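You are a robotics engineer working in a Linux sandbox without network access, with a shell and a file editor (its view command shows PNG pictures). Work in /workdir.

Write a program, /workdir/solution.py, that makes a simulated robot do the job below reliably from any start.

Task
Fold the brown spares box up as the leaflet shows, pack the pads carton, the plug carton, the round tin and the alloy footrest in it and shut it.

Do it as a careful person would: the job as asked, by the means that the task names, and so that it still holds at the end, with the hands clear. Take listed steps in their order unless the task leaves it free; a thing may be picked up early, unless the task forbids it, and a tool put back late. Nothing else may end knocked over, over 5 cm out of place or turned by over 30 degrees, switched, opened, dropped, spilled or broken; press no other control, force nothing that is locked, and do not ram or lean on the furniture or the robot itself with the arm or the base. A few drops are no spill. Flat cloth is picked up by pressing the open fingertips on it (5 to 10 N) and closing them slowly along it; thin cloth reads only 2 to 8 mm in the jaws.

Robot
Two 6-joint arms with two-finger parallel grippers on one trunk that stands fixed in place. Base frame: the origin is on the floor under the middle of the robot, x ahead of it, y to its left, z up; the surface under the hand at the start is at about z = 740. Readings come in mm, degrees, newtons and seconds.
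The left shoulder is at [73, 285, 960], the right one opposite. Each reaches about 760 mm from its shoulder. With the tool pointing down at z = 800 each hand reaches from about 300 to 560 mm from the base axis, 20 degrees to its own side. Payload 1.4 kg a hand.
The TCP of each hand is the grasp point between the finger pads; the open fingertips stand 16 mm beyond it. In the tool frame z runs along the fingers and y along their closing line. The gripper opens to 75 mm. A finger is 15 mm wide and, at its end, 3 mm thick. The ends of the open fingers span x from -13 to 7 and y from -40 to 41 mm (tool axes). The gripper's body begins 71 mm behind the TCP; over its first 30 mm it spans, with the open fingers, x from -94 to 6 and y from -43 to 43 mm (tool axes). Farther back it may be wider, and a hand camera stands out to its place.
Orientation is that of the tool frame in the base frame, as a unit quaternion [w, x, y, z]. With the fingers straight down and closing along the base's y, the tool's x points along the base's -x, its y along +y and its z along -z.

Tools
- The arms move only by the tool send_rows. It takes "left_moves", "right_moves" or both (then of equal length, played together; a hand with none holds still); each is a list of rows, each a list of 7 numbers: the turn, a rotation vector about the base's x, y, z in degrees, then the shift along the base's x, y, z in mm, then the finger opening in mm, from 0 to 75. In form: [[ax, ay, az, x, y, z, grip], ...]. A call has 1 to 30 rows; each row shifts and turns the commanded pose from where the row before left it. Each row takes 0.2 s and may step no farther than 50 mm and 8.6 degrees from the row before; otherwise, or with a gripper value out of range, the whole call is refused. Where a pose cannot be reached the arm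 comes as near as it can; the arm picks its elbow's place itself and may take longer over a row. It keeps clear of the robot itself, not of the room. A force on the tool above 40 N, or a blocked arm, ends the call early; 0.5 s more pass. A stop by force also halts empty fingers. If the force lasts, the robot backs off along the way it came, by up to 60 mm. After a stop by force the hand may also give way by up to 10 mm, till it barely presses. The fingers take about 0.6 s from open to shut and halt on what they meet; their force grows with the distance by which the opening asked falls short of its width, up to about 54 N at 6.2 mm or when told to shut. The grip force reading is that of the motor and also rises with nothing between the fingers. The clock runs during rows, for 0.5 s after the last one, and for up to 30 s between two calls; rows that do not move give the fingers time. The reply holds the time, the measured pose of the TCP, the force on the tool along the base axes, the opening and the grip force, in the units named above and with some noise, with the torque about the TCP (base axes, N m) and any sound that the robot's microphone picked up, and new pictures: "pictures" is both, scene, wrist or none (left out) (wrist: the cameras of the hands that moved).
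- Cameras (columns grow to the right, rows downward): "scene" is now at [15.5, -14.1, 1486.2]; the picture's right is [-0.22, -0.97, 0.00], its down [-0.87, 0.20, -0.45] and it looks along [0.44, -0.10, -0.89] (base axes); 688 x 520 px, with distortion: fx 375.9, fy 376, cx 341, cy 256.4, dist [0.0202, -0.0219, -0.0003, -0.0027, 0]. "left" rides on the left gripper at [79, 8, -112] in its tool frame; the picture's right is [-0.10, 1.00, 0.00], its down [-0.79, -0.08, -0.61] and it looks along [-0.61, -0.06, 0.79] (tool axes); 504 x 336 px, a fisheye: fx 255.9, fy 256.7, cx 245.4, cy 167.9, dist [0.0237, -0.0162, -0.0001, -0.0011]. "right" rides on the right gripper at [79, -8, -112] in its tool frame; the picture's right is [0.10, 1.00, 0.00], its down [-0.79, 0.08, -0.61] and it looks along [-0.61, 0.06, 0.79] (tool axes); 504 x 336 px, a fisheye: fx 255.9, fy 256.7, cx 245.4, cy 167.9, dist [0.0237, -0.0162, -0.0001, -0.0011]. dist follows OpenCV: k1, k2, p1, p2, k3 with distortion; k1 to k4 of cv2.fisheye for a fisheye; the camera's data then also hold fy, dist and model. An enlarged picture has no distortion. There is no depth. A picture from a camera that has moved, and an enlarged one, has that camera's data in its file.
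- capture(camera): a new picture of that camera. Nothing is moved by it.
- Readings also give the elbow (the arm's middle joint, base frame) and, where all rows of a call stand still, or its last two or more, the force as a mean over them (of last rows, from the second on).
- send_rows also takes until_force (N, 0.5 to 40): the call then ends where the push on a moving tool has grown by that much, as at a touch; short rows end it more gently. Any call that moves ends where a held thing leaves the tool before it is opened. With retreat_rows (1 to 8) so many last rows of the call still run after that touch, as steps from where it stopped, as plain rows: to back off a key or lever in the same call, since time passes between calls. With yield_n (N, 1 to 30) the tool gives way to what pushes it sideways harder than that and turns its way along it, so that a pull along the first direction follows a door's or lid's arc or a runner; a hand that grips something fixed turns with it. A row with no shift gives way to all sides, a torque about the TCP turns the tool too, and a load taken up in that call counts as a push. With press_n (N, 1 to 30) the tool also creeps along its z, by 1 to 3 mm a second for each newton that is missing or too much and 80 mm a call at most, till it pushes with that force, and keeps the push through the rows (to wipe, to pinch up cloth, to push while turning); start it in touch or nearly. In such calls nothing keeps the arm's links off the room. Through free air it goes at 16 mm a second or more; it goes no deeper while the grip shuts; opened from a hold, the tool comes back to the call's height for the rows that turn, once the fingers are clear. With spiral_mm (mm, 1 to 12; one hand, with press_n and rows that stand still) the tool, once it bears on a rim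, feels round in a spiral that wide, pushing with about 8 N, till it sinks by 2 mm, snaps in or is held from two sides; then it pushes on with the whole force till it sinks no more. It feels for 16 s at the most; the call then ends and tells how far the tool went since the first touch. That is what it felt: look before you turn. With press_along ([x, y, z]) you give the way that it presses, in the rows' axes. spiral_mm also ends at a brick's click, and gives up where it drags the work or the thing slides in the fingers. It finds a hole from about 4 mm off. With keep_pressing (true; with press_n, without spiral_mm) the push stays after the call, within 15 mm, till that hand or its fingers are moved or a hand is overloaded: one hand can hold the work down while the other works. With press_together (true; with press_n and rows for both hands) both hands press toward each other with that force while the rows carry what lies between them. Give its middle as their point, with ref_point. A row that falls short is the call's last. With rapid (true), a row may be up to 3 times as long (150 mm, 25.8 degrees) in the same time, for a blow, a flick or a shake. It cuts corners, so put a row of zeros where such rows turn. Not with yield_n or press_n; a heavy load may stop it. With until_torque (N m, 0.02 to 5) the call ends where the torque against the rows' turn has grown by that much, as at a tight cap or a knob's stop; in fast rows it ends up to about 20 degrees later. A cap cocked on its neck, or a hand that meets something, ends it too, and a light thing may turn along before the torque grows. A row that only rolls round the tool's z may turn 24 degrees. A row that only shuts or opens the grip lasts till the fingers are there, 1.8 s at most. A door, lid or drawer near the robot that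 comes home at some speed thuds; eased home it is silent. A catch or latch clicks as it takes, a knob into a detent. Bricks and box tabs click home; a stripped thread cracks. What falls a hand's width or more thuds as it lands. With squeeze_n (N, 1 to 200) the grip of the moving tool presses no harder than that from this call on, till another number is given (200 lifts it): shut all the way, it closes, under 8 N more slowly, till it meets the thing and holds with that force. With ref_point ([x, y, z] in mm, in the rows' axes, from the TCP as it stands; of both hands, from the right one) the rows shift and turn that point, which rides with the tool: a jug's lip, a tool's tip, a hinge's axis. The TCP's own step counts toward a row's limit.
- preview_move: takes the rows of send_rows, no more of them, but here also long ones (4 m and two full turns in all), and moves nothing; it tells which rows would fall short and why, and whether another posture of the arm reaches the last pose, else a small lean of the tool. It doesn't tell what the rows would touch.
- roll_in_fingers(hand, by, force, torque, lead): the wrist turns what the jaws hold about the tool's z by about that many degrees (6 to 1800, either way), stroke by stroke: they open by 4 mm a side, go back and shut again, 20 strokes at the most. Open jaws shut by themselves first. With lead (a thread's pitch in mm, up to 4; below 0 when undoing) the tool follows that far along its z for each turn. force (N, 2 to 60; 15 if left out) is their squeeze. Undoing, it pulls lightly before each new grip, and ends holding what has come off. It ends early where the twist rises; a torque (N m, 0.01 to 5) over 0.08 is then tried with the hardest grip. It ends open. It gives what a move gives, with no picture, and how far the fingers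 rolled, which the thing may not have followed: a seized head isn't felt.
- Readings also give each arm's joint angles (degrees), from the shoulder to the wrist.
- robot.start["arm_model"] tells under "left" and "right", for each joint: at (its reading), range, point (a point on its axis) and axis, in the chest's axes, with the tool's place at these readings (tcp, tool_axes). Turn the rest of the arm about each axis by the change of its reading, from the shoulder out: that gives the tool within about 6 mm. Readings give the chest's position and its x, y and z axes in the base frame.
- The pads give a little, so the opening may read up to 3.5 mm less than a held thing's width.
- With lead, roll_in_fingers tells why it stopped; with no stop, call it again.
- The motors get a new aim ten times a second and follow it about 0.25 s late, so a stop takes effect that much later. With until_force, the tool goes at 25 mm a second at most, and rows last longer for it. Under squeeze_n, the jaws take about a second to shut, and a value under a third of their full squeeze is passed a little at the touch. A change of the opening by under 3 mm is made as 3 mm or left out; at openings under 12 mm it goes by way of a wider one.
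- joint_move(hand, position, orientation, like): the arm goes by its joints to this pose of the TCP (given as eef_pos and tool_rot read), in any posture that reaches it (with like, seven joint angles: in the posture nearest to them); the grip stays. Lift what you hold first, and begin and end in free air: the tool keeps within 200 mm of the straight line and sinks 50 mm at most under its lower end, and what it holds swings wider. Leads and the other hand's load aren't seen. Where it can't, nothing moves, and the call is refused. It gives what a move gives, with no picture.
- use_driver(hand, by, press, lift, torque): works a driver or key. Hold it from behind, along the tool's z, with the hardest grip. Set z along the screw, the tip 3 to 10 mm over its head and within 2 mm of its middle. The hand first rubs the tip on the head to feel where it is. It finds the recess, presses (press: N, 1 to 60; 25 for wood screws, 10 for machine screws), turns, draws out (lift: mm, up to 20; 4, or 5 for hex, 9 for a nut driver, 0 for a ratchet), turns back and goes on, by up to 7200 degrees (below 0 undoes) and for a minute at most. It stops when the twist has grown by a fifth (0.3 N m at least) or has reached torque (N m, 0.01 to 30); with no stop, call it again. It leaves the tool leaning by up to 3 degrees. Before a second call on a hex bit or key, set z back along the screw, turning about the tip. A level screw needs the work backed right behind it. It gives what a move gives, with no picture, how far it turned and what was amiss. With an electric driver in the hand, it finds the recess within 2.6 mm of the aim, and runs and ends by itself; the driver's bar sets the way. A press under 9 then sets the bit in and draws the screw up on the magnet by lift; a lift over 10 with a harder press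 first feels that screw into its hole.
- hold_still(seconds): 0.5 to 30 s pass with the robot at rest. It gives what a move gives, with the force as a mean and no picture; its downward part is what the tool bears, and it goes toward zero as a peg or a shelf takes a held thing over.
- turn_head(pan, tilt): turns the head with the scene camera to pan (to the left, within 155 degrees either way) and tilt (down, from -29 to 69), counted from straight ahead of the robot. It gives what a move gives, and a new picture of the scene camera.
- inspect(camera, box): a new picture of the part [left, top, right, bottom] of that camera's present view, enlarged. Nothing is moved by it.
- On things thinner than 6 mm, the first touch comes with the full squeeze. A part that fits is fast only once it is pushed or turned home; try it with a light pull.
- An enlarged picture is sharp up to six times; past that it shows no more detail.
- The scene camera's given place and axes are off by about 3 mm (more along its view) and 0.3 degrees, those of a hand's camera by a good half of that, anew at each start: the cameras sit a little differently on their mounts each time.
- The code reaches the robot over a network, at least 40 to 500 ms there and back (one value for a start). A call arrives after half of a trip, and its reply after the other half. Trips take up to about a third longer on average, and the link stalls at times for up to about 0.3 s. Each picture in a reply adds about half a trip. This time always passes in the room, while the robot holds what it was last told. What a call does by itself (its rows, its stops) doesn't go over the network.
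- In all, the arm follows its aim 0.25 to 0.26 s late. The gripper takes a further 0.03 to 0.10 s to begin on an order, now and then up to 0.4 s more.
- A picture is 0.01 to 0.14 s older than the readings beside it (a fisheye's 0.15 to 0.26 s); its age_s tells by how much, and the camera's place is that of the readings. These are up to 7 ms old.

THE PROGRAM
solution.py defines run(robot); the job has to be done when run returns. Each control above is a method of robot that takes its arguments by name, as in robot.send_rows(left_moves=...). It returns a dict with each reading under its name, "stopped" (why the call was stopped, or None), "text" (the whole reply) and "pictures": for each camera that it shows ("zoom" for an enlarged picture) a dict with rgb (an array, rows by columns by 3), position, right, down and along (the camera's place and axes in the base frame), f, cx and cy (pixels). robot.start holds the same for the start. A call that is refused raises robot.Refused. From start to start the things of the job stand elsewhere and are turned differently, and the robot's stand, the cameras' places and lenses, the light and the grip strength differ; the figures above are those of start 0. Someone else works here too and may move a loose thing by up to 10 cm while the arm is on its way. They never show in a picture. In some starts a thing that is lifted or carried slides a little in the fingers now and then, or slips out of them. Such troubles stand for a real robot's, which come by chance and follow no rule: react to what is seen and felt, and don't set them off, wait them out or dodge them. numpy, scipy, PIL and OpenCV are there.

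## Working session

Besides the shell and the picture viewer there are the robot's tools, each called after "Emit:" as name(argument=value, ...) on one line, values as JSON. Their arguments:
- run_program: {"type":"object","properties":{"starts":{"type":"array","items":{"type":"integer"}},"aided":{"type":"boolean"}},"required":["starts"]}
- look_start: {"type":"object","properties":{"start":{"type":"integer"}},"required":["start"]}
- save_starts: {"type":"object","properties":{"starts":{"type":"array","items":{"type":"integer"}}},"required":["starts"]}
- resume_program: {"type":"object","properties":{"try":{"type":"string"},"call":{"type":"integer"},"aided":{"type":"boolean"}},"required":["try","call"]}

Start 0 reads:
t: 0.0
left_eef_pos: [272.3, 17.8, 953.1]
left_tool_rot: [0.004, 0.006, 1.0, -0.002]
left_ft_force: [0.8, 0.3, -0.4]
left_moment: [0.03, 0.01, -0.02]
left_opening: 75.0
left_finger_force: 0.1
left_joint angles: [47.9, 24.1, 0.0, 81.4, 74.1, 90.2, 47.2]
left_elbow: [145.9, 204.8, 1200.9]
right_eef_pos: [296.3, -259.2, 1018.9]
right_tool_rot: [-0.001, -0.002, 1.0, 0.007]
right_ft_force: [1.2, -0.7, -0.5]
right_moment: [0.01, -0.02, -0.01]
right_opening: 75.0
right_finger_force: 0.0
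right_joint angles: [7.9, 3.0, 0.0, 92.8, 84.3, 89.2, 7.7]
right_elbow: [93.0, -294.9, 1223.9]
chest position: [-0.3, -0.0, 960.1]
chest axes: [[1.0, 0.0, 0.0], [0.0, 1.0, 0.0], [0.0, 0.0, 1.0]]
head pan, tilt: [-12.9, 63.0]
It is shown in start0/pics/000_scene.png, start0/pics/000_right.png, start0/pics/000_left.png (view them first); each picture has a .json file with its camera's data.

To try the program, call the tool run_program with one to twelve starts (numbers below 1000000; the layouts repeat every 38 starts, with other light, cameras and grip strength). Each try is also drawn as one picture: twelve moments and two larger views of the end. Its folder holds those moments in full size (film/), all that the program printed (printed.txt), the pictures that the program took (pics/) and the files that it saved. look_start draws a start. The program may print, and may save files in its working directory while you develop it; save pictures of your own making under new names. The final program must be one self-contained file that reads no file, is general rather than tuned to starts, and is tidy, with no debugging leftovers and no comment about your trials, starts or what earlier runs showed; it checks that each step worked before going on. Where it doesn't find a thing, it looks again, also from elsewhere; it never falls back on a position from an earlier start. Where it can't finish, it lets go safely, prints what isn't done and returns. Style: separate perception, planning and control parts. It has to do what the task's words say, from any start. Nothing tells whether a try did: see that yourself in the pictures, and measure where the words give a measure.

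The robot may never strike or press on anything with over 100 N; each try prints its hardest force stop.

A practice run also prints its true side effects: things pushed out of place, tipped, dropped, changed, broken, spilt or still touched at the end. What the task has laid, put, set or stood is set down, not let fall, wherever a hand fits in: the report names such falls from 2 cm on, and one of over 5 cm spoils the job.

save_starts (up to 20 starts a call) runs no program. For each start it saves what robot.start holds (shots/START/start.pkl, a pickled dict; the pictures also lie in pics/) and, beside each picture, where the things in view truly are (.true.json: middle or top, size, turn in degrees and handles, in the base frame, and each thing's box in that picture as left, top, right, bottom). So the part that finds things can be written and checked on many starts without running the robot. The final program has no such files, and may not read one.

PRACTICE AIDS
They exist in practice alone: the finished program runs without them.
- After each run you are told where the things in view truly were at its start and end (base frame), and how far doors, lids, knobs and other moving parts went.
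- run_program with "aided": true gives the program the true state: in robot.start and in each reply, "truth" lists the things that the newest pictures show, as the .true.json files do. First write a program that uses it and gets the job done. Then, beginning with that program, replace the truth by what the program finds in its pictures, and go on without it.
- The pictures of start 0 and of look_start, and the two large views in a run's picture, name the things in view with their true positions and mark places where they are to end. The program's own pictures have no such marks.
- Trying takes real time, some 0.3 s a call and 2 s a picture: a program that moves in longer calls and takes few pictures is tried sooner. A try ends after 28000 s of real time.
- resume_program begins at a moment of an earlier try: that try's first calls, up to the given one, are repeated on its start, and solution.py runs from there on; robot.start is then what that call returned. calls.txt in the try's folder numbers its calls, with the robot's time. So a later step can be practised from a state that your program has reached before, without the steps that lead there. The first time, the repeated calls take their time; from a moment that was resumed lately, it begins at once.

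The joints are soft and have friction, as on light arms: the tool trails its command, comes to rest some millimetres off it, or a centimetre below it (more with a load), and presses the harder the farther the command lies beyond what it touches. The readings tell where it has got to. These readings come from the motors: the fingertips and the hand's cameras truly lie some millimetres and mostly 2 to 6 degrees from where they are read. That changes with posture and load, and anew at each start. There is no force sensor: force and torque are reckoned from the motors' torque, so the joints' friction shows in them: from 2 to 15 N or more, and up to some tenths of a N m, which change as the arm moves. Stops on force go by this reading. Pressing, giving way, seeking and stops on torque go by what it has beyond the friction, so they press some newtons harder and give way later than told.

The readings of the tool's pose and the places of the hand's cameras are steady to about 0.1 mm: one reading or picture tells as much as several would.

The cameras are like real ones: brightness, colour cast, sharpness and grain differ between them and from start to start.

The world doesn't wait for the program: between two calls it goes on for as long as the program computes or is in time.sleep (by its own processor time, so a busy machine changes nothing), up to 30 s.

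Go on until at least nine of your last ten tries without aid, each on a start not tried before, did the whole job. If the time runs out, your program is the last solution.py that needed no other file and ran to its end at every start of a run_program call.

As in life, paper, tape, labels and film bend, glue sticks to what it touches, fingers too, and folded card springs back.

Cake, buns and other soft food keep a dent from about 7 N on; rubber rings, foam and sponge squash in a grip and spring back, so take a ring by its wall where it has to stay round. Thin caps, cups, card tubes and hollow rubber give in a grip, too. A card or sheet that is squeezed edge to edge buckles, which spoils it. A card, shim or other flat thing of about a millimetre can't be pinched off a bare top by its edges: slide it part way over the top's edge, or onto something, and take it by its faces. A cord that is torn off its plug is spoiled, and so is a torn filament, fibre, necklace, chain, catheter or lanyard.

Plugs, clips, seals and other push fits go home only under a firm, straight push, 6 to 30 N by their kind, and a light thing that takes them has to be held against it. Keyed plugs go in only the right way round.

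```bash
cd /workdir; ls -laR . | head -50; cat start0/pics/*.json; nproc; free -g; python3 -c "import cv2, scipy, numpy; print(cv2.__version__, scipy.__version__, numpy.__version__)"
```

```text
.:
total 16
drwxr-xr-x  4 agent agent 4096 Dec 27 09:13 .
drwxr-xr-x 22 root  root  4096 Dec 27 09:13 ..
drwxr-xr-x  2 agent agent 4096 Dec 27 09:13 pics
drwxr-xr-x  3 agent agent 4096 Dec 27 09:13 start0

./pics:
total 8
drwxr-xr-x 2 agent agent 4096 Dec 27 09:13 .
drwxr-xr-x 4 agent agent 4096 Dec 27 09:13 ..

./start0:
total 12
drwxr-xr-x 3 agent agent 4096 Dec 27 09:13 .
drwxr-xr-x 4 agent agent 4096 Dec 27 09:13 ..
drwxr-xr-x 2 agent agent 4096 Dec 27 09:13 pics

./start0/pics:
total 1020
drwxr-xr-x 2 agent agent   4096 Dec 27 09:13 .
drwxr-xr-x 3 agent agent   4096 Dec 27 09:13 ..
-rw-r--r-- 1 agent agent    273 Jan  1  1970 000_left.json
-rw-r--r-- 1 agent agent 281072 Jan  1  1970 000_left.png
-rw-r--r-- 1 agent agent    271 Jan  1  1970 000_right.json
-rw-r--r-- 1 agent agent 232474 Jan  1  1970 000_right.png
-rw-r--r-- 1 agent agent    276 Jan  1  1970 000_scene.json
-rw-r--r-- 1 agent agent 505828 Jan  1  1970 000_scene.png
{"position": [191.7, 25.7, 1064.2], "right": [0.111, 0.9938, -0.0025], "down": [0.7804, -0.0856, 0.6195], "along": [0.6154, -0.0707, -0.785], "f": 255.9, "cx": 245.4, "cy": 167.9, "fy": 256.7, "dist": [0.0237, -0.0162, -0.0001, -0.0011], "model": "fisheye", "age_s": 0.225}{"position": [217.6, -267.7, 1130.6], "right": [-0.0991, 0.995, 0.0131], "down": [0.788, 0.0704, 0.6118], "along": [0.6077, 0.071, -0.791], "f": 255.9, "cx": 245.4, "cy": 167.9, "fy": 256.7, "dist": [0.0237, -0.0162, -0.0001, -0.0011], "model": "fisheye", "age_s": 0.207}{"position": [15.5, -14.1, 1486.2], "right": [-0.2236, -0.9747, 0.0], "down": [-0.8683, 0.1992, -0.4543], "along":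 [0.4428, -0.1016, -0.8909], "f": 375.9, "cx": 341.0, "cy": 256.4, "fy": 376.0, "dist": [0.0202, -0.0219, -0.0003, -0.0027, 0], "model": "radial", "age_s": 0.013}2
               total        used        free      shared  buff/cache   available
Mem:               3           0           3           0           0           3
Swap:              0           0           0
4.12.0 1.16.1 2.3.5
```

View /workdir/start0/pics/000_scene.png

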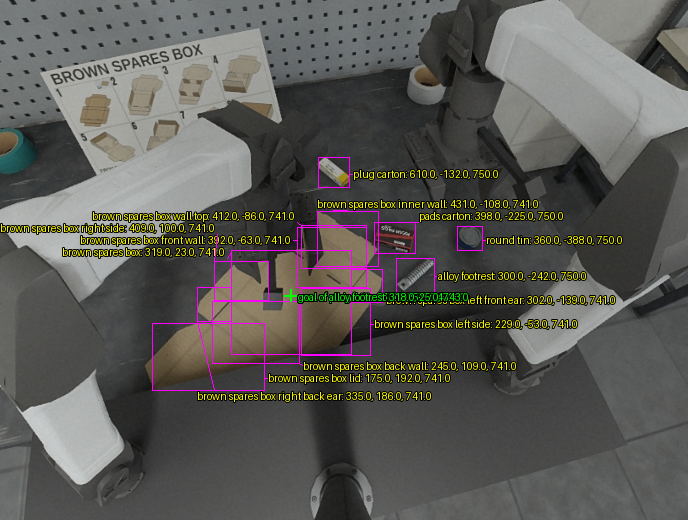

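View /workdir/start0/pics/000_left.png

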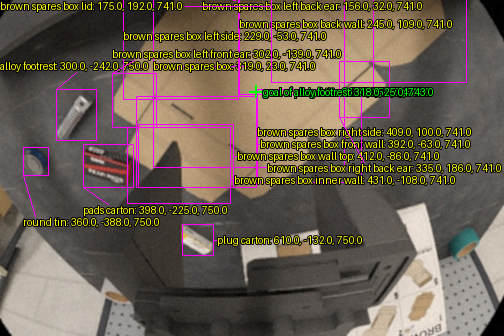

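View /workdir/start0/pics/000_right.png

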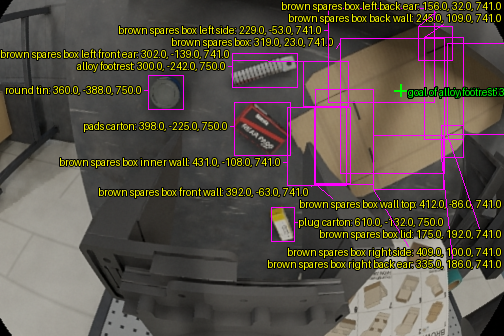

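Emit:
save_starts(starts=[0,1,2,3,4,5,6,7,8,9,10,11,12,13,14,15,16,17,18,19])

```text
shots/0: start.pkl, pics/000_scene.true.json, pics/000_right.true.json, pics/000_left.true.json
shots/1: start.pkl, pics/000_scene.true.json, pics/000_right.true.json, pics/000_left.true.json
shots/2: start.pkl, pics/000_scene.true.json, pics/000_right.true.json, pics/000_left.true.json
shots/3: start.pkl, pics/000_scene.true.json, pics/000_right.true.json, pics/000_left.true.json
shots/4: start.pkl, pics/000_scene.true.json, pics/000_right.true.json, pics/000_left.true.json
shots/5: start.pkl, pics/000_scene.true.json, pics/000_right.true.json, pics/000_left.true.json
shots/6: start.pkl, pics/000_scene.true.json, pics/000_right.true.json, pics/000_left.true.json
shots/7: start.pkl, pics/000_scene.true.json, pics/000_right.true.json, pics/000_left.true.json
shots/8: start.pkl, pics/000_scene.true.json, pics/000_right.true.json, pics/000_left.true.json
shots/9: start.pkl, pics/000_scene.true.json, pics/000_right.true.json, pics/000_left.true.json
shots/10: start.pkl, pics/000_scene.true.json, pics/000_right.true.json, pics/000_left.true.json
shots/11: start.pkl, pics/000_scene.true.json, pics/000_right.true.json, pics/000_left.true.json
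shots/12: start.pkl, pics/000_scene.true.json, pics/000_right.true.json, pics/000_left.true.json
shots/13: start.pkl, pics/000_scene.true.json, pics/000_right.true.json, pics/000_left.true.json
shots/14: start.pkl, pics/000_scene.true.json, pics/000_right.true.json, pics/000_left.true.json
shots/15: start.pkl, pics/000_scene.true.json, pics/000_right.true.json, pics/000_left.true.json
shots/16: start.pkl, pics/000_scene.true.json, pics/000_right.true.json, pics/000_left.true.json
shots/17: start.pkl, pics/000_scene.true.json, pics/000_right.true.json, pics/000_left.true.json
shots/18: start.pkl, pics/000_scene.true.json, pics/000_right.true.json, pics/000_left.true.json
shots/19: start.pkl, pics/000_scene.true.json, pics/000_right.true.json, pics/000_left.true.json
```

```bash
cd /workdir; ls shots/0 shots/0/pics; cat shots/0/pics/000_scene.true.json; python3 -c "
import pickle
d=pickle.load(open('shots/0/start.pkl','rb'))
for k,v in d.items():
    if k=='pictures':
        for c,p in v.items():
            print(c,{a:(b if a!='rgb' else b.shape) for a,b in p.items()})
    else: print(k,repr(v))
"
```

```text
shots/0:
pics
start.pkl

shots/0/pics:
000_left.json
000_left.png
000_left.true.json
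000_right.json
000_right.png
000_right.true.json
000_scene.json
000_scene.png
000_scene.true.json
{"time_s": 0.0, "things": [{"name": "brown spares box", "centre": [319.0, 23.0, 741.0], "size": [183.0, 173.0, 3.0], "yaw": 41.0, "tilt": 0, "foot_top_z": [740.0, 743.0], "box": [231, 250, 351, 354]}, {"name": "pads carton", "centre": [398.0, -225.0, 750.0], "size": [82.0, 48.0, 21.0], "yaw": 61.0, "tilt": 0, "foot_top_z": [740.0, 761.0], "box": [374, 222, 415, 253]}, {"name": "brown spares box inside", "top": [318.0, 25.0, 743.0], "size": [156.0, 136.0], "yaw": 41.0}, {"name": "plug carton", "centre": [610.0, -132.0, 750.0], "size": [85.0, 26.0, 20.0], "yaw": 32.0, "tilt": 0, "foot_top_z": [740.0, 760.0], "box": [318, 157, 349, 187]}, {"name": "round tin", "centre": [360.0, -388.0, 750.0], "size": [48.0, 48.0, 20.0], "yaw": -67.0, "tilt": 0, "foot_top_z": [740.0, 760.0], "box": [457, 226, 482, 250]}, {"name": "alloy footrest", "centre": [300.0, -242.0, 750.0], "size": [96.0, 20.0, 20.0], "yaw": -61.0, "tilt": 0, "foot_top_z": [740.0, 760.0], "box": [396, 258, 434, 293]}, {"name": "brown spares box left side", "centre": [229.0, -53.0, 741.0], "moves": "turns", "axis": [-0.65, 0.76, 0.0], "pivot": [249.0, -36.0, 741.0], "now": 0.0, "shut_open": [90.0, 0.0], "box": [301, 288, 370, 355]}, {"name": "brown spares box back wall", "centre": [245.0, 109.0, 741.0], "moves": "turns", "axis": [0.76, 0.65, 0.0], "pivot": [262.0, 89.0, 741.0], "now": -0.0, "shut_open": [90.0, 0.0], "box": [212, 301, 299, 363]}, {"name": "brown spares box left back ear", "centre": [156.0, 32.0, 741.0], "handles": [[149.0, 56.0, 741.0]], "moves": "turns", "axis": [0.76, 0.65, 0.0], "pivot": [174.0, 9.0, 741.0], "now": 0.0, "shut_open": [90.0, 0.0]}, {"name": "brown spares box front wall", "centre": [392.0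, -63.0, 741.0], "moves": "turns", "axis": [-0.76, -0.65, 0.0], "pivot": [375.0, -43.0, 741.0], "now": -0.0, "shut_open": [90.0, 0.0], "box": [297, 227, 366, 287]}, {"name": "brown spares box right side", "centre": [409.0, 100.0, 741.0], "moves": "turns", "axis": [0.65, -0.76, 0.0], "pivot": [388.0, 83.0, 741.0], "now": -0.0, "shut_open": [90.0, 0.0], "box": [214, 261, 268, 300]}, {"name": "brown spares box left front ear", "centre": [302.0, -139.0, 741.0], "handles": [[325.0, -149.0, 741.0]], "moves": "turns", "axis": [-0.76, -0.65, 0.0], "pivot": [282.0, -117.0, 741.0], "now": -0.0, "shut_open": [90.0, 0.0], "box": [351, 269, 382, 302]}, {"name": "brown spares box wall top", "centre": [412.0, -86.0, 741.0], "moves": "turns", "axis": [-0.76, -0.65, 0.0], "pivot": [409.0, -83.0, 741.0], "now": -0.0, "shut_open": [90.0, 0.0], "box": [301, 225, 366, 268]}, {"name": "brown spares box right back ear", "centre": [335.0, 186.0, 741.0], "handles": [[317.0, 200.0, 741.0]], "moves": "turns", "axis": [0.76, 0.65, 0.0], "pivot": [355.0, 164.0, 741.0], "now": 0.0, "shut_open": [90.0, 0.0], "box": [197, 287, 231, 321]}, {"name": "brown spares box lid", "centre": [175.0, 192.0, 741.0], "moves": "turns", "axis": [0.76, 0.65, 0.0], "pivot": [228.0, 129.0, 741.0], "now": -0.0, "shut_open": [90.0, 0.0], "box": [152, 323, 264, 390]}, {"name": "brown spares box inner wall", "centre": [431.0, -108.0, 741.0], "handles": [[443.0, -122.0, 741.0]], "moves": "turns", "axis": [-0.76, -0.65, 0.0], "pivot": [414.0, -88.0, 741.0], "now": -0.0, "shut_open": [90.0, 0.0], "box": [317, 211, 378, 266]}]}stopped None
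text 't: 0.0\nleft_eef_pos: [272.3, 17.8, 953.1]\nleft_tool_rot: [0.004, 0.006, 1.0, -0.002]\nleft_ft_force: [0.8, 0.3, -0.4]\nleft_moment: [0.03, 0.01, -0.02]\nleft_opening: 75.0\nleft_finger_force: 0.1\nleft_joint angles: [47.9, 24.1, 0.0, 81.4, 74.1, 90.2, 47.2]\nleft_elbow: [145.9, 204.8, 1200.9]\nright_eef_pos: [296.3, -259.2, 1018.9]\nright_tool_rot: [-0.001, -0.002, 1.0, 0.007]\nright_ft_force: [1.2, -0.7, -0.5]\nright_moment: [0.01, -0.02, -0.01]\nright_opening: 75.0\nright_finger_force: 0.0\nright_joint angles: [7.9, 3.0, 0.0, 92.8, 84.3, 89.2, 7.7]\nright_elbow: [93.0, -294.9, 1223.9]\nchest position: [-0.3, -0.0, 960.1]\nchest axes: [[1.0, 0.0, 0.0], [0.0, 1.0, 0.0], [0.0, 0.0, 1.0]]\nhead pan, tilt: [-12.9, 63.0]'
t 0.0
left_eef_pos [272.3, 17.8, 953.1]
left_tool_rot [0.004, 0.006, 1.0, -0.002]
left_ft_force [0.8, 0.3, -0.4]
left_moment [0.03, 0.01, -0.02]
left_opening 75.0
left_finger_force 0.1
left_joint angles [47.9, 24.1, 0.0, 81.4, 74.1, 90.2, 47.2]
left_elbow [145.9, 204.8, 1200.9]
right_eef_pos [296.3, -259.2, 1018.9]
right_tool_rot [-0.001, -0.002, 1.0, 0.007]
right_ft_force [1.2, -0.7, -0.5]
right_moment [0.01, -0.02, -0.01]
right_opening 75.0
right_finger_force 0.0
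right_joint angles [7.9, 3.0, 0.0, 92.8, 84.3, 89.2, 7.7]
right_elbow [93.0, -294.9, 1223.9]
chest position [-0.3, -0.0, 960.1]
chest axes [[1.0, 0.0, 0.0], [0.0, 1.0, 0.0], [0.0, 0.0, 1.0]]
head pan, tilt [-12.9, 63.0]
scene {'position': array([  15.5,  -14.1, 1486.2]), 'right': array([-0.2236, -0.9747,  0.    ]), 'down': array([-0.8683,  0.1992, -0.4543]), 'along': array([ 0.4428, -0.1016, -0.8909]), 'f': 375.9, 'cx': 341.0, 'cy': 256.4, 'fy': 376.0, 'dist': array([ 0.0202, -0.0219, -0.0003, -0.0027,  0.    ]), 'model': 'radial', 'age_s': 0.013, 'rgb': (520, 688, 3)}
right {'position': array([ 217.6, -267.7, 1130.6]), 'right': array([-0.0991,  0.995 ,  0.0131]), 'down': array([0.788 , 0.0704, 0.6118]), 'along': array([ 0.6077,  0.071 , -0.791 ]), 'f': 255.9, 'cx': 245.4, 'cy': 167.9, 'fy': 256.7, 'dist': array([ 0.0237, -0.0162, -0.0001, -0.0011]), 'model': 'fisheye', 'age_s': 0.207, 'rgb': (336, 504, 3)}
left {'position': array([ 191.7,   25.7, 1064.2]), 'right': array([ 0.111 ,  0.9938, -0.0025]), 'down': array([ 0.7804, -0.0856,  0.6195]), 'along': array([ 0.6154, -0.0707, -0.785 ]), 'f': 255.9, 'cx': 245.4, 'cy': 167.9, 'fy': 256.7, 'dist': array([ 0.0237, -0.0162, -0.0001, -0.0011]), 'model': 'fisheye', 'age_s': 0.225, 'rgb': (336, 504, 3)}
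arm_model {'left': {'at': [47.92, 24.07, 0.0, 81.36, 74.11, 90.24, 47.23], 'range': [[-148.0, 173.0], [-88.0, 118.0], [0.0, 0.0], [2.0, 175.0], [-88.0, 88.0], [2.0, 178.0], [-118.0, 118.0]], 'point': [[60.0, 300.0, -40.9], [73.4, 285.1, 0.0], [73.4, 285.1, 0.0], [145.5, 205.2, 241.1], [314.5, 18.1, 233.7], [341.4, -11.6, 160.1], [315.2, 17.6, 124.4]], 'axis': [[0.0, 0.0, -1.0], [0.7422, 0.6702, 0.0], [0.0, 0.0, 0.0], [0.7422, 0.6702, 0.0], [0.7422, 0.6702, 0.0], [0.6701, -0.7422, 0.0081], [-0.0085, 0.0032, 1.0]], 'slides': [False, False, False, False, False, False, False], 'tcp': [272.3, 17.7, -6.9], 'tool_axes': [[-0.9999, 0.012, -0.0086], [0.0121, 0.9999, -0.0031], [0.0085, -0.0032, -1.0]]}, 'right': {'at': [7.86, 2.95, 0.0, 92.76, 84.32, 89.23, 7.68], 'range': [[-148.0, 173.0], [-88.0, 118.0], [0.0, 0.0], [2.0, 175.0], [-88.0, 88.0], [2.0, 178.0], [-118.0, 118.0]], 'point': [[60.0, -300.0, -40.9], [79.8, -297.2, 0.0], [79.8, -297.2, 0.0], [93.3, -295.4, 263.6], [340.7, -261.2, 298.9], [379.8, -255.8, 224.9], [340.6, -260.8, 189.6]], 'axis': [[0.0, 0.0, 1.0], [-0.1368, 0.9906, 0.0], [0.0, 0.0, 0.0], [-0.1368, 0.9906, 0.0], [-0.1368, 0.9906, 0.0], [-0.9906, -0.1368, 0.0006], [-0.0025, 0.0133, -0.9999]], 'slides': [False, False, False, False, False, False, False], 'tcp': [296.2, -259.2, 58.8], 'tool_axes': [[-1.0, -0.0033, 0.0024], [-0.0032, 0.9999, 0.0133], [-0.0025, 0.0133, -0.9999]]}}
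```

Emit:
save_starts(starts=[20,21,22,23,24,25,26,27,28,29,30,31,32,33,34,35,36,37])

```text
shots/20: start.pkl, pics/000_scene.true.json, pics/000_right.true.json, pics/000_left.true.json
shots/21: start.pkl, pics/000_scene.true.json, pics/000_right.true.json, pics/000_left.true.json
shots/22: start.pkl, pics/000_scene.true.json, pics/000_right.true.json, pics/000_left.true.json
shots/23: start.pkl, pics/000_scene.true.json, pics/000_right.true.json, pics/000_left.true.json
shots/24: start.pkl, pics/000_scene.true.json, pics/000_right.true.json, pics/000_left.true.json
shots/25: start.pkl, pics/000_scene.true.json, pics/000_right.true.json, pics/000_left.true.json
shots/26: start.pkl, pics/000_scene.true.json, pics/000_right.true.json, pics/000_left.true.json
shots/27: start.pkl, pics/000_scene.true.json, pics/000_right.true.json, pics/000_left.true.json
shots/28: start.pkl, pics/000_scene.true.json, pics/000_right.true.json, pics/000_left.true.json
shots/29: start.pkl, pics/000_scene.true.json, pics/000_right.true.json, pics/000_left.true.json
shots/30: start.pkl, pics/000_scene.true.json, pics/000_right.true.json, pics/000_left.true.json
shots/31: start.pkl, pics/000_scene.true.json, pics/000_right.true.json, pics/000_left.true.json
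shots/32: start.pkl, pics/000_scene.true.json, pics/000_right.true.json, pics/000_left.true.json
shots/33: start.pkl, pics/000_scene.true.json, pics/000_right.true.json, pics/000_left.true.json
shots/34: start.pkl, pics/000_scene.true.json, pics/000_right.true.json, pics/000_left.true.json
shots/35: start.pkl, pics/000_scene.true.json, pics/000_right.true.json, pics/000_left.true.json
shots/36: start.pkl, pics/000_scene.true.json, pics/000_right.true.json, pics/000_left.true.json
shots/37: start.pkl, pics/000_scene.true.json, pics/000_right.true.json, pics/000_left.true.json
```

```bash
cd /workdir; mkdir -p tmp; cat > tmp/mont.py <<'E'
import cv2, numpy as np, sys
def mont(files, cols, out, scale=1.0, labels=None):
    ims=[cv2.imread(f) if isinstance(f,str) else f for f in files]
    ims=[cv2.resize(i,None,fx=scale,fy=scale,interpolation=cv2.INTER_AREA if scale<1 else cv2.INTER_CUBIC) for i in ims]
    h=max(i.shape[0] for i in ims); w=max(i.shape[1] for i in ims)
    rows=(len(ims)+cols-1)//cols
    M=np.zeros((rows*h,cols*w,3),np.uint8)
    for k,i in enumerate(ims):
        r,c=divmod(k,cols); M[r*h:r*h+i.shape[0],c*w:c*w+i.shape[1]]=i
        if labels: cv2.putText(M,str(labels[k]),(c*w+5,r*h+20),0,0.6,(0,255,255),2)
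    cv2.imwrite(out,M)
E
python3 -c "
import sys; sys.path.insert(0,'tmp')
from mont import *
mont([f'shots/{i}/pics/000_scene.png' for i in range(9)],3,'tmp/m0.png',0.9,list(range(9)))
"
python3 - <<'E'
import json
for i in range(38):
    T={}
    for c in ('scene','left','right'):
        for t in json.load(open(f'/workdir/shots/{i}/pics/000_{c}.true.json'))['things']: T[t['name']]=t
    s=f'{i}: '
    for n in ('brown spares box','brown spares box inside','pads carton','plug carton','round tin','alloy footrest'):
        t=T.get(n)
        if t: s+=f" {n[-6:]} {[int(x) for x in t.get('centre',t.get('top'))]} {[int(x) for x in t['size']]} {int(t['yaw'])}|"
    print(s, [n for n in T if not n.startswith('brown') and n not in ('pads carton','plug carton','round tin','alloy footrest')])
E
```

```text
0:  es box [319, 23, 741] [183, 173, 3] 41| inside [318, 25, 743] [156, 136] 41| carton [398, -225, 750] [82, 48, 21] 61| carton [610, -132, 750] [85, 26, 20] 32| nd tin [360, -388, 750] [48, 48, 20] -67| otrest [300, -242, 750] [96, 20, 20] -61| []
1:  es box [373, 203, 741] [183, 173, 3] -22| inside [373, 205, 743] [156, 136] -22| carton [283, -154, 750] [82, 48, 21] -109| carton [363, -99, 750] [85, 26, 20] 102| nd tin [488, -113, 750] [48, 48, 20] -23| otrest [423, -63, 750] [96, 20, 20] -99| []
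2:  es box [412, 230, 741] [183, 173, 3] -13| inside [412, 232, 743] [156, 136] -13| carton [392, -27, 750] [82, 48, 21] -28| carton [526, -2, 750] [85, 26, 20] -23| nd tin [454, -194, 750] [48, 48, 20] -25| otrest [276, -83, 750] [96, 20, 20] -11| []
3:  es box [324, 182, 741] [183, 173, 3] 18| inside [323, 184, 743] [156, 136] 18| carton [223, -91, 750] [82, 48, 21] -31| carton [388, -351, 750] [85, 26, 20] 80| nd tin [346, -237, 750] [48, 48, 20] -93| otrest [509, -5, 750] [96, 20, 20] -169| []
4:  es box [346, 110, 741] [183, 173, 3] -25| inside [347, 112, 743] [156, 136] -25| carton [343, -184, 750] [82, 48, 21] 161| carton [558, -130, 750] [85, 26, 20] -170| nd tin [515, -6, 750] [48, 48, 20] -16| otrest [537, -243, 750] [96, 20, 20] 29| []
5:  es box [340, 229, 741] [183, 173, 3] 14| inside [339, 231, 743] [156, 136] 14| carton [372, -17, 750] [82, 48, 21] -172| carton [533, -28, 750] [85, 26, 20] 40| nd tin [299, -187, 750] [48, 48, 20] 71| otrest [430, -141, 750] [96, 20, 20] -157| []
6:  es box [416, 288, 741] [183, 173, 3] -9| inside [416, 290, 743] [156, 136] -9| carton [436, -318, 750] [82, 48, 21] 160| carton [566, -28, 750] [85, 26, 20] -151| nd tin [412, -1, 750] [48, 48, 20] 22| otrest [353, -105, 750] [96, 20, 20] -134| []
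7:  es box [436, 144, 741] [183, 173, 3] -5| inside [436, 146, 743] [156, 136] -5| carton [523, -240, 750] [82, 48, 21] 156| carton [558, -116, 750] [85, 26, 20] 81| nd tin [422, -156, 750] [48, 48, 20] -177| otrest [232, -233, 750] [96, 20, 20] -169| []
8:  es box [427, 103, 741] [183, 173, 3] 21| inside [426, 105, 743] [156, 136] 21| carton [289, -179, 750] [82, 48, 21] -115| carton [566, -128, 750] [85, 26, 20] 56| nd tin [393, -246, 750] [48, 48, 20] 15| otrest [507, -328, 750] [96, 20, 20] 23| []
9:  es box [323, 225, 741] [183, 173, 3] 34| inside [322, 226, 743] [156, 136] 34| carton [515, -135, 750] [82, 48, 21] 49| carton [357, -74, 750] [85, 26, 20] -63| nd tin [190, -83, 750] [48, 48, 20] 75| otrest [267, -331, 750] [96, 20, 20] 43| []
10:  es box [410, 248, 741] [183, 173, 3] -25| inside [410, 250, 743] [156, 136] -25| carton [390, -143, 750] [82, 48, 21] 155| carton [361, -229, 750] [85, 26, 20] -12| nd tin [611, -45, 750] [48, 48, 20] 123| otrest [481, -48, 750] [96, 20, 20] -173| []
11:  es box [463, 238, 741] [183, 173, 3] 21| inside [463, 240, 743] [156, 136] 21| carton [438, -195, 750] [82, 48, 21] 180| carton [588, -53, 750] [85, 26, 20] -23| nd tin [432, -44, 750] [48, 48, 20] -45| otrest [694, -62, 750] [96, 20, 20] 122| []
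12:  es box [294, 140, 741] [183, 173, 3] 7| inside [294, 142, 743] [156, 136] 7| carton [371, -294, 750] [82, 48, 21] -49| carton [308, -140, 750] [85, 26, 20] 78| nd tin [384, -160, 750] [48, 48, 20] -23| otrest [477, -71, 750] [96, 20, 20] 111| []
13:  es box [438, 184, 741] [183, 173, 3] -14| inside [439, 185, 743] [156, 136] -14| carton [307, -111, 750] [82, 48, 21] 123| carton [564, -222, 750] [85, 26, 20] -158| nd tin [372, -429, 750] [48, 48, 20] 95| otrest [472, -161, 750] [96, 20, 20] -8| []
14:  es box [307, 89, 741] [183, 173, 3] -30| inside [307, 91, 743] [156, 136] -30| carton [472, -78, 750] [82, 48, 21] 4| carton [562, -166, 750] [85, 26, 20] 111| nd tin [473, -200, 750] [48, 48, 20] 160| otrest [296, -133, 750] [96, 20, 20] 42| []
15:  es box [415, 91, 741] [183, 173, 3] -2| inside [415, 92, 743] [156, 136] -2| carton [313, -242, 750] [82, 48, 21] 144| carton [372, -407, 750] [85, 26, 20] 125| nd tin [613, -305, 750] [48, 48, 20] -178| otrest [423, -274, 750] [96, 20, 20] 144| []
16:  es box [469, 212, 741] [183, 173, 3] 5| inside [469, 214, 743] [156, 136] 5| carton [285, -79, 750] [82, 48, 21] -34| carton [634, -196, 750] [85, 26, 20] -10| nd tin [455, -282, 750] [48, 48, 20] 109| otrest [468, -126, 750] [96, 20, 20] 28| []
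17:  es box [477, 208, 741] [183, 173, 3] -29| inside [477, 209, 743] [156, 136] -29| carton [471, -54, 750] [82, 48, 21] -72| carton [433, -215, 750] [85, 26, 20] -10| nd tin [339, -184, 750] [48, 48, 20] -19| otrest [565, -193, 750] [96, 20, 20] -24| []
18:  es box [476, 362, 741] [183, 173, 3] -23| inside [476, 364, 743] [156, 136] -23| carton [342, 64, 750] [82, 48, 21] -126| carton [466, 32, 750] [85, 26, 20] 133| nd tin [312, -128, 750] [48, 48, 20] 110| otrest [500, -83, 750] [96, 20, 20] -22| []
19:  es box [322, 78, 741] [183, 173, 3] 16| inside [322, 80, 743] [156, 136] 16| carton [498, -246, 750] [82, 48, 21] 146| carton [496, -152, 750] [85, 26, 20] 142| nd tin [237, -187, 750] [48, 48, 20] 63| otrest [344, -290, 750] [96, 20, 20] -93| []
20:  es box [378, 139, 741] [183, 173, 3] -19| inside [378, 140, 743] [156, 136] -19| carton [538, -170, 750] [82, 48, 21] 41| carton [415, -238, 750] [85, 26, 20] -10| nd tin [310, -258, 750] [48, 48, 20] -82| otrest [254, -166, 750] [96, 20, 20] -84| []
21:  es box [427, 180, 741] [183, 173, 3] -3| inside [428, 181, 743] [156, 136] -3| carton [227, -84, 750] [82, 48, 21] -137| carton [406, -86, 750] [85, 26, 20] 154| nd tin [430, -205, 750] [48, 48, 20] -76| otrest [304, -225, 750] [96, 20, 20] -31| []
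22:  es box [392, 269, 741] [183, 173, 3] 14| inside [391, 270, 743] [156, 136] 14| carton [305, 60, 750] [82, 48, 21] -10| carton [460, -74, 750] [85, 26, 20] 55| nd tin [403, -222, 750] [48, 48, 20] 160| otrest [323, -69, 750] [96, 20, 20] 139| []
23:  es box [452, 61, 741] [183, 173, 3] -5| inside [452, 62, 743] [156, 136] -5| carton [259, -254, 750] [82, 48, 21] 86| carton [587, -304, 750] [85, 26, 20] -89| nd tin [416, -264, 750] [48, 48, 20] -146| otrest [343, -297, 750] [96, 20, 20] -91| []
24:  es box [375, 233, 741] [183, 173, 3] 8| inside [375, 234, 743] [156, 136] 8| carton [489, -15, 750] [82, 48, 21] -113| carton [653, 35, 750] [85, 26, 20] -157| nd tin [514, -170, 750] [48, 48, 20] 168| otrest [355, -126, 750] [96, 20, 20] 119| []
25:  es box [434, 279, 741] [183, 173, 3] 31| inside [433, 280, 743] [156, 136] 31| carton [262, -65, 750] [82, 48, 21] 101| carton [549, -154, 750] [85, 26, 20] -127| nd tin [373, -164, 750] [48, 48, 20] 73| otrest [359, 12, 750] [96, 20, 20] -139| []
26:  es box [465, 201, 741] [183, 173, 3] -15| inside [466, 202, 743] [156, 136] -15| carton [439, -283, 750] [82, 48, 21] -113| carton [621, -120, 750] [85, 26, 20] -117| nd tin [460, -85, 750] [48, 48, 20] 89| otrest [375, -131, 750] [96, 20, 20] 131| []
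27:  es box [326, 328, 741] [183, 173, 3] 1| inside [326, 330, 743] [156, 136] 1| carton [409, -42, 750] [82, 48, 21] -91| carton [567, -65, 750] [85, 26, 20] -11| nd tin [260, -183, 750] [48, 48, 20] 100| otrest [413, -240, 750] [96, 20, 20] 50| []
28:  es box [264, 195, 741] [183, 173, 3] -35| inside [265, 197, 743] [156, 136] -35| carton [368, -101, 750] [82, 48, 21] -39| carton [370, -209, 750] [85, 26, 20] -57| nd tin [284, -224, 750] [48, 48, 20] 143| otrest [498, -225, 750] [96, 20, 20] 60| ['leaflet']
29:  es box [438, 161, 741] [183, 173, 3] -4| inside [438, 162, 743] [156, 136] -4| carton [418, -280, 750] [82, 48, 21] -76| carton [616, -212, 750] [85, 26, 20] -139| nd tin [504, -158, 750] [48, 48, 20] 74| otrest [291, -259, 750] [96, 20, 20] 166| []
30:  es box [495, 243, 741] [183, 173, 3] 13| inside [495, 245, 743] [156, 136] 13| carton [367, -264, 750] [82, 48, 21] -161| carton [490, -50, 750] [85, 26, 20] -165| nd tin [212, -34, 750] [48, 48, 20] 155| otrest [390, -15, 750] [96, 20, 20] 122| []
31:  es box [432, 77, 741] [183, 173, 3] -3| inside [432, 79, 743] [156, 136] -3| carton [396, -259, 750] [82, 48, 21] 18| carton [460, -370, 750] [85, 26, 20] -86| nd tin [233, -145, 750] [48, 48, 20] 157| otrest [436, -174, 750] [96, 20, 20] -15| []
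32:  es box [340, 174, 741] [183, 173, 3] 9| inside [339, 176, 743] [156, 136] 9| carton [308, -100, 750] [82, 48, 21] -77| carton [458, -115, 750] [85, 26, 20] 90| nd tin [401, -280, 750] [48, 48, 20] -40| otrest [251, -232, 750] [96, 20, 20] -85| []
33:  es box [506, 111, 741] [183, 173, 3] 12| inside [505, 113, 743] [156, 136] 12| carton [592, -162, 750] [82, 48, 21] -14| carton [516, -243, 750] [85, 26, 20] -22| nd tin [399, -136, 750] [48, 48, 20] -126| otrest [670, -284, 750] [96, 20, 20] -36| []
34:  es box [379, 114, 741] [183, 173, 3] -33| inside [380, 115, 743] [156, 136] -33| carton [371, -254, 750] [82, 48, 21] 156| carton [495, -155, 750] [85, 26, 20] -21| nd tin [498, -344, 750] [48, 48, 20] -47| otrest [317, -137, 750] [96, 20, 20] -165| []
35:  es box [431, 122, 741] [183, 173, 3] 14| inside [431, 124, 743] [156, 136] 14| carton [466, -210, 750] [82, 48, 21] 160| carton [563, -105, 750] [85, 26, 20] 70| nd tin [528, -387, 750] [48, 48, 20] -56| otrest [329, -354, 750] [96, 20, 20] -101| []
36:  es box [365, 196, 741] [183, 173, 3] -33| inside [366, 198, 743] [156, 136] -33| carton [502, -96, 750] [82, 48, 21] -180| carton [351, -197, 750] [85, 26, 20] 45| nd tin [512, -172, 750] [48, 48, 20] 93| otrest [618, 22, 750] [96, 20, 20] -85| []
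37:  es box [394, 43, 741] [183, 173, 3] 27| inside [393, 45, 743] [156, 136] 27| carton [384, -244, 750] [82, 48, 21] -137| carton [500, -421, 750] [85, 26, 20] 92| nd tin [630, -289, 750] [48, 48, 20] -161| otrest [562, -205, 750] [96, 20, 20] 26| []
```

View /workdir/tmp/m0.png

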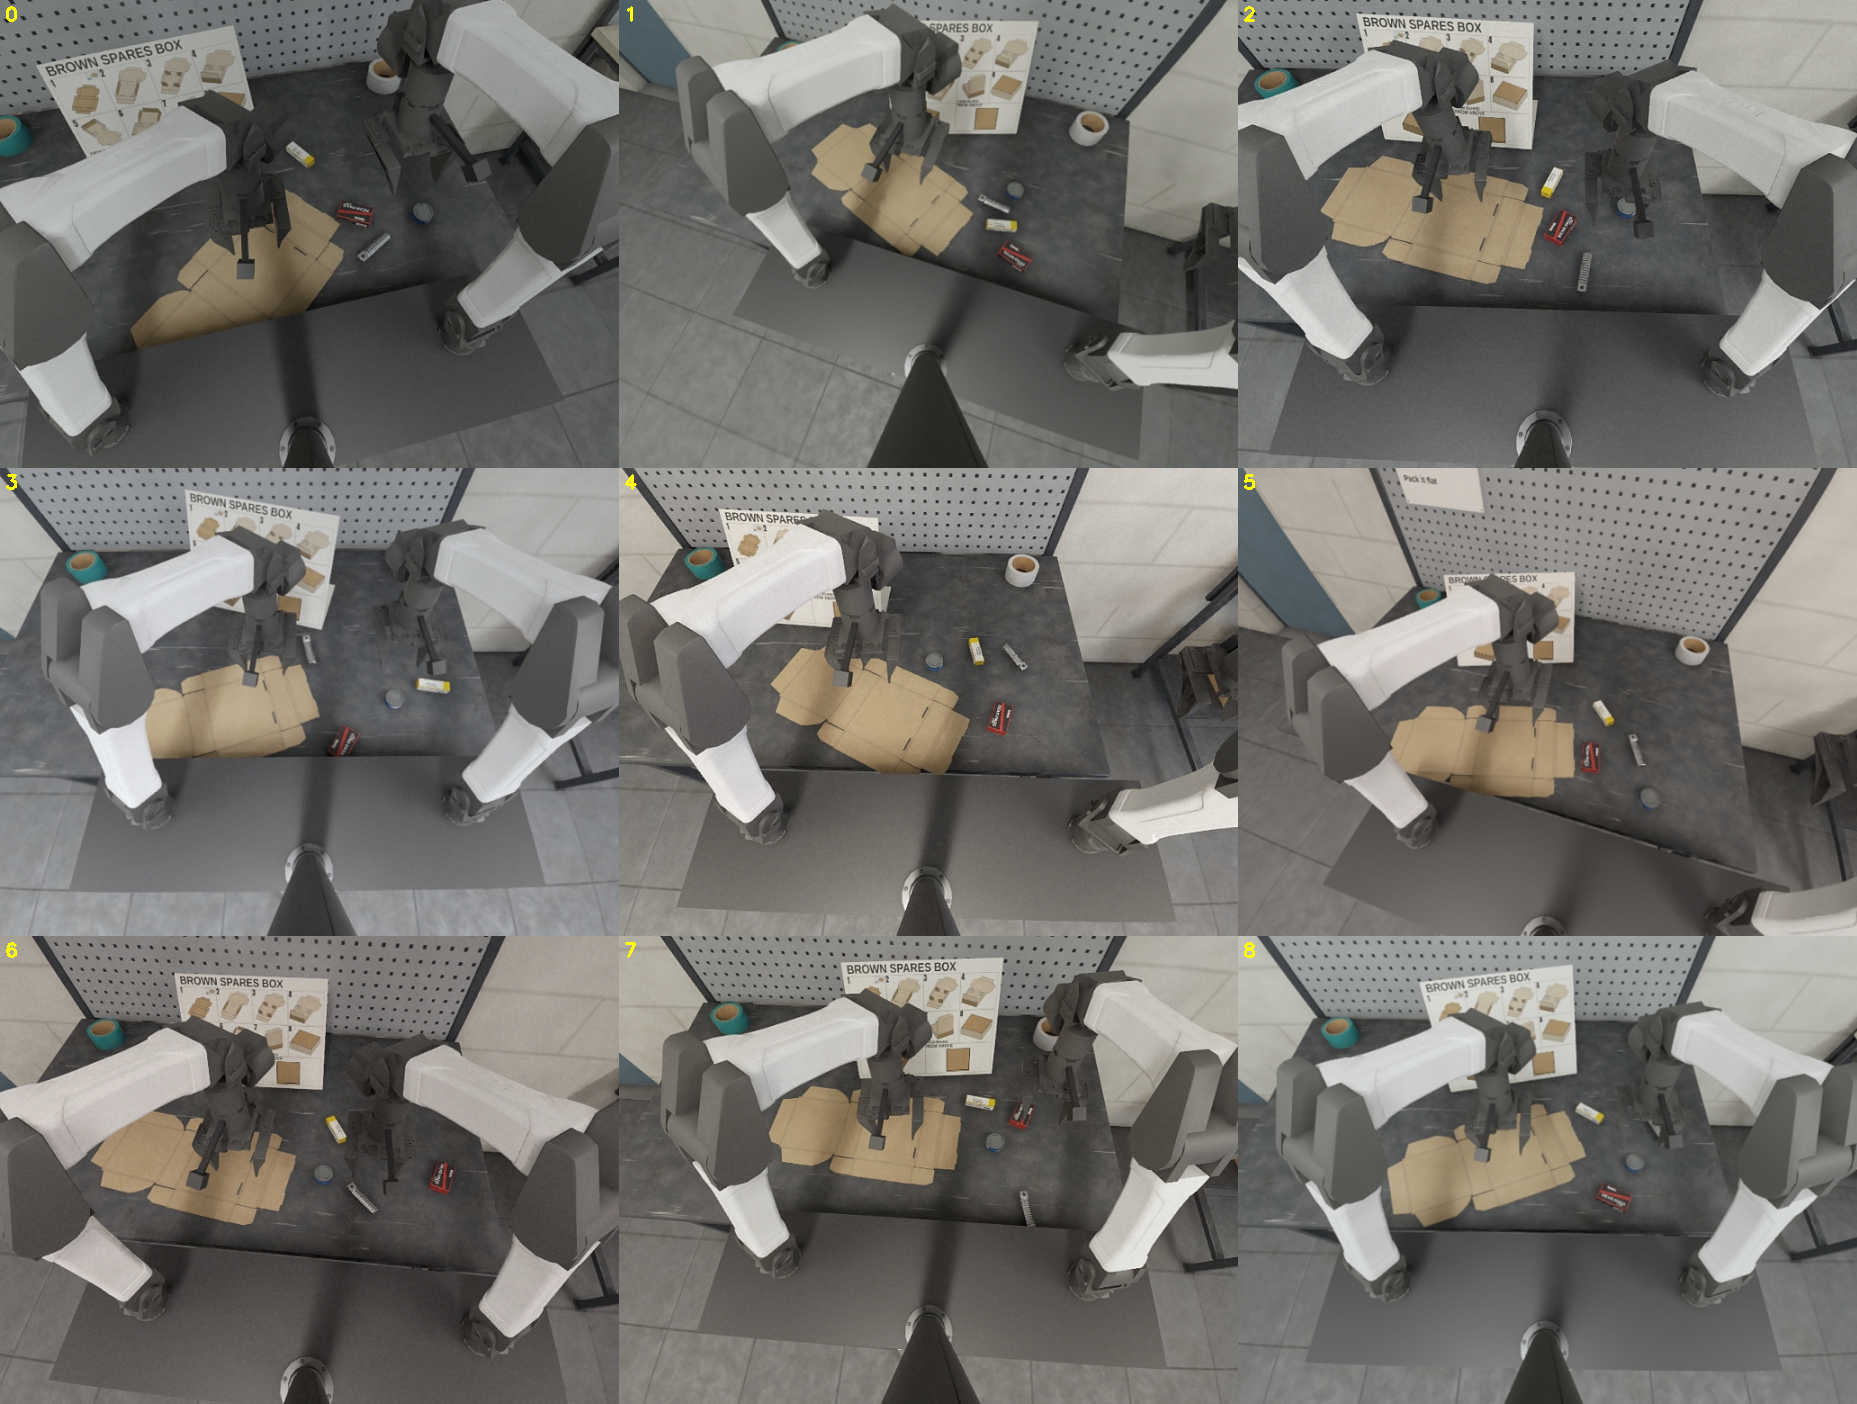

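```bash
cd /workdir; cat > solution.py <<'E'
import numpy as np
def run(robot):
    s=robot.start
    print(s['text'])
    p=np.array(s['left_eef_pos']); q=np.array(s['right_eef_pos'])
    dl=(np.array([250,520,1000])-p)/12; dr=(np.array([250,-480,1000])-q)/12
    r=robot.send_rows(left_moves=[[0,0,0,*dl,75]]*12,right_moves=[[0,0,0,*dr,75]]*12,pictures='both')
    print(r['text'])
    r=robot.turn_head(pan=10,tilt=42)
    print(r['text'])
    c=r['pictures']['scene']
    for b in ([230,130,480,320],[230,130,360,230],[350,130,480,230],[230,220,360,320],[350,220,480,320]):
        r=robot.inspect(camera='scene',box=b)
        print(r['text'], {k:(v if k!='rgb' else v.shape) for k,v in r['pictures']['zoom'].items()})
    r=robot.turn_head(pan=15,tilt=60)
    for b in ([150,130,500,400],[150,170,330,330],[300,170,480,330]):
        r=robot.inspect(camera='scene',box=b)
E
```

```text
(no output)
```

Emit:
run_program(starts=[7], aided=true)

```text
start 7: the program ran to its end; ended at 11 s after 11 calls; force stops 0; side effects: none; picture: runs/003_start7/film.png
truly, at the start (base frame, mm): brown spares box middle [436.0, 144.0, 741.0], turned -5.0 degrees; pads carton middle [523.0, -240.0, 750.0], turned 156.0 degrees; brown spares box inside top [436.0, 146.0, 743.0], turned -5.0 degrees; plug carton middle [558.0, -116.0, 750.0], turned 81.0 degrees; round tin middle [422.0, -156.0, 750.0], turned -177.0 degrees; alloy footrest middle [232.0, -233.0, 750.0], turned -169.0 degrees; brown spares box left side middle [318.0, 154.0, 741.0], turned to 0.0 degrees (shut 90.0, open 0.0); brown spares box left front ear middle [309.0, 42.0, 741.0], turned to -0.0 degrees (shut 90.0, open 0.0); brown spares box front wall middle [427.0, 31.0, 741.0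], turned to -0.0 degrees (shut 90.0, open 0.0); brown spares box wall top middle [425.0, 2.0, 741.0], turned to -0.0 degrees (shut 90.0, open 0.0); brown spares box inner wall middle [422.0, -28.0, 741.0], turned to -0.0 degrees (shut 90.0, open 0.0); brown spares box left back ear middle [328.0, 266.0, 741.0], turned to 0.0 degrees (shut 90.0, open 0.0); brown spares box back wall middle [445.0, 257.0, 741.0], turned to -0.0 degrees (shut 90.0, open 0.0); brown spares box right side middle [554.0, 135.0, 741.0], turned to 0.0 degrees (shut 90.0, open 0.0); brown spares box right front ear middle [545.0, 23.0, 741.0], turned to -0.0 degrees (shut 90.0, open 0.0); brown spares box left lid wing middle [347.0, 377.0, 741.0], turned to 0.0 degrees (shut 90.0, open 0.0)
truly, at the end (base frame, mm): brown spares box middle [436.0, 144.0, 741.0], turned -5.0 degrees; pads carton middle [523.0, -240.0, 750.0], turned 156.0 degrees; brown spares box inside top [436.0, 146.0, 743.0], turned -5.0 degrees; plug carton middle [558.0, -116.0, 750.0], turned 81.0 degrees; round tin middle [422.0, -156.0, 750.0], turned -177.0 degrees; alloy footrest middle [232.0, -233.0, 750.0], turned -169.0 degrees; brown spares box left lid wing middle [347.0, 377.0, 741.0], turned to 0.0 degrees (shut 90.0, open 0.0); brown spares box lid flap middle [462.0, 468.0, 741.0], turned to 0.0 degrees (shut 90.0, open 0.0); brown spares box lid middle [454.0, 365.0, 741.0], turned to 0.0 degrees (shut 90.0, open 0.0); brown spares box left back ear middle [328.0, 266.0, 741.0], turned to 0.0 degrees (shut 90.0, open 0.0); brown spares box back wall middle [445.0, 257.0, 741.0], turned to -0.0 degrees (shut 90.0, open 0.0); brown spares box right lid wing middle [562.0, 360.0, 741.0], turned to 0.0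 degrees (shut 90.0, open 0.0)
truly, parts that move: brown spares box left side turns from 90 (shut) to 0 (open) degrees: 0 at the start, 0 to 0 on the way, 0 at the end; brown spares box left front ear turns from 90 (shut) to 0 (open) degrees: -0 at the start, -0 to -0 on the way, -0 at the end; brown spares box front wall turns from 90 (shut) to 0 (open) degrees: -0 at the start, -0 to -0 on the way, -0 at the end; brown spares box wall top turns from 90 (shut) to 0 (open) degrees: -0 at the start, -0 to -0 on the way, -0 at the end; brown spares box inner wall turns from 90 (shut) to 0 (open) degrees: -0 at the start, -0 to -0 on the way, -0 at the end; brown spares box left back ear turns from 90 (shut) to 0 (open) degrees: 0 at the start, 0 to 0 on the way, 0 at the end; brown spares box back wall turns from 90 (shut) to 0 (open) degrees: -0 at the start, -0 to -0 on the way, -0 at the end; brown spares box right side turns from 90 (shut) to 0 (open) degrees: 0 at the start, 0 to 0 on the way, 0 at the end
.8, -326.0, 1223.0]
left joints allow a turn about the tool's z of: [70.0, -170.0]
right joints allow a turn about the tool's z of: [170.0, -80.0]
chest position: [0.1, 0.1, 960.0]
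chest axes: [[1.0, 0.0, 0.0], [0.0, 1.0, 0.0], [0.0, 0.0, 1.0]]
head pan, tilt: [4.2, 66.0]
t: 5.2
left_eef_pos: [245.8, 516.8, 999.1]
left_tool_rot: [-0.001, 0.002, 1.0, -0.001]
left_ft_force: [-4.0, -4.5, -3.3]
left_moment: [0.04, -0.01, 0.05]
left_opening: 75.0
left_finger_force: 0.0
left_joint angles: [-43.3, 9.8, 0.0, 89.6, 80.7, 90.0, -43.5]
left_elbow: [106.8, 345.0, 1220.1]
right_eef_pos: [246.3, -479.5, 997.9]
right_tool_rot: [-0.006, 0.001, 1.0, 0.003]
right_ft_force: [-3.6, 3.3, -3.1]
right_moment: [-0.1, 0.01, -0.04]
right_opening: 75.0
right_finger_force: 0.0
right_joint angles: [-37.8, 5.0, 0.0, 95.4, 80.3, 90.2, -37.7]
right_elbow: [93.8, -326.0, 1223.0]
chest position: [0.1, 0.1, 960.0]
chest axes: [[1.0, 0.0, 0.0], [0.0, 1.0, 0.0], [0.0, 0.0, 1.0]]
head pan, tilt: [10.0, 42.0]
2.72 times; it has an f, cx and cy of its own {'position': array([  36.4,   14.4, 1513.3]), 'right': array([ 0.1729, -0.9849,  0.    ]), 'down': array([-0.6591, -0.1157, -0.7431]), 'along': array([ 0.7319,  0.1285, -0.6692]), 'f': 888.2, 'cx': 305.0, 'cy': 343.0, 'age_s': 0.021, 'rgb': (516, 688, 3)}
5.17 times; it has an f, cx and cy of its own {'position': array([  36.4,   14.4, 1513.3]), 'right': array([ 0.1729, -0.9849,  0.    ]), 'down': array([-0.6591, -0.1157, -0.7431]), 'along': array([ 0.7319,  0.1285, -0.6692]), 'f': 1687.1, 'cx': 580.0, 'cy': 651.7, 'age_s': 0.044, 'rgb': (516, 688, 3)}
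5.18 times; it has an f, cx and cy of its own {'position': array([  36.4,   14.4, 1513.3]), 'right': array([ 0.1729, -0.9849,  0.    ]), 'down': array([-0.6591, -0.1157, -0.7431]), 'along': array([ 0.7319,  0.1285, -0.6692]), 'f': 1688.5, 'cx': -39.1, 'cy': 652.2, 'age_s': 0.031, 'rgb': (516, 688, 3)}
5.16 times; it has an f, cx and cy of its own {'position': array([  36.4,   14.4, 1513.3]), 'right': array([ 0.1729, -0.9849,  0.    ]), 'down': array([-0.6591, -0.1157, -0.7431]), 'along': array([ 0.7319,  0.1285, -0.6692]), 'f': 1684.2, 'cx': 580.1, 'cy': 187.7, 'age_s': 0.021, 'rgb': (516, 688, 3)}
5.16 times; it has an f, cx and cy of its own {'position': array([  36.4,   14.4, 1513.3]), 'right': array([ 0.1729, -0.9849,  0.    ]), 'down': array([-0.6591, -0.1157, -0.7431]), 'along': array([ 0.7319,  0.1285, -0.6692]), 'f': 1684.2, 'cx': -38.4, 'cy': 187.7, 'age_s': 0.035, 'rgb': (516, 688, 3)}
```

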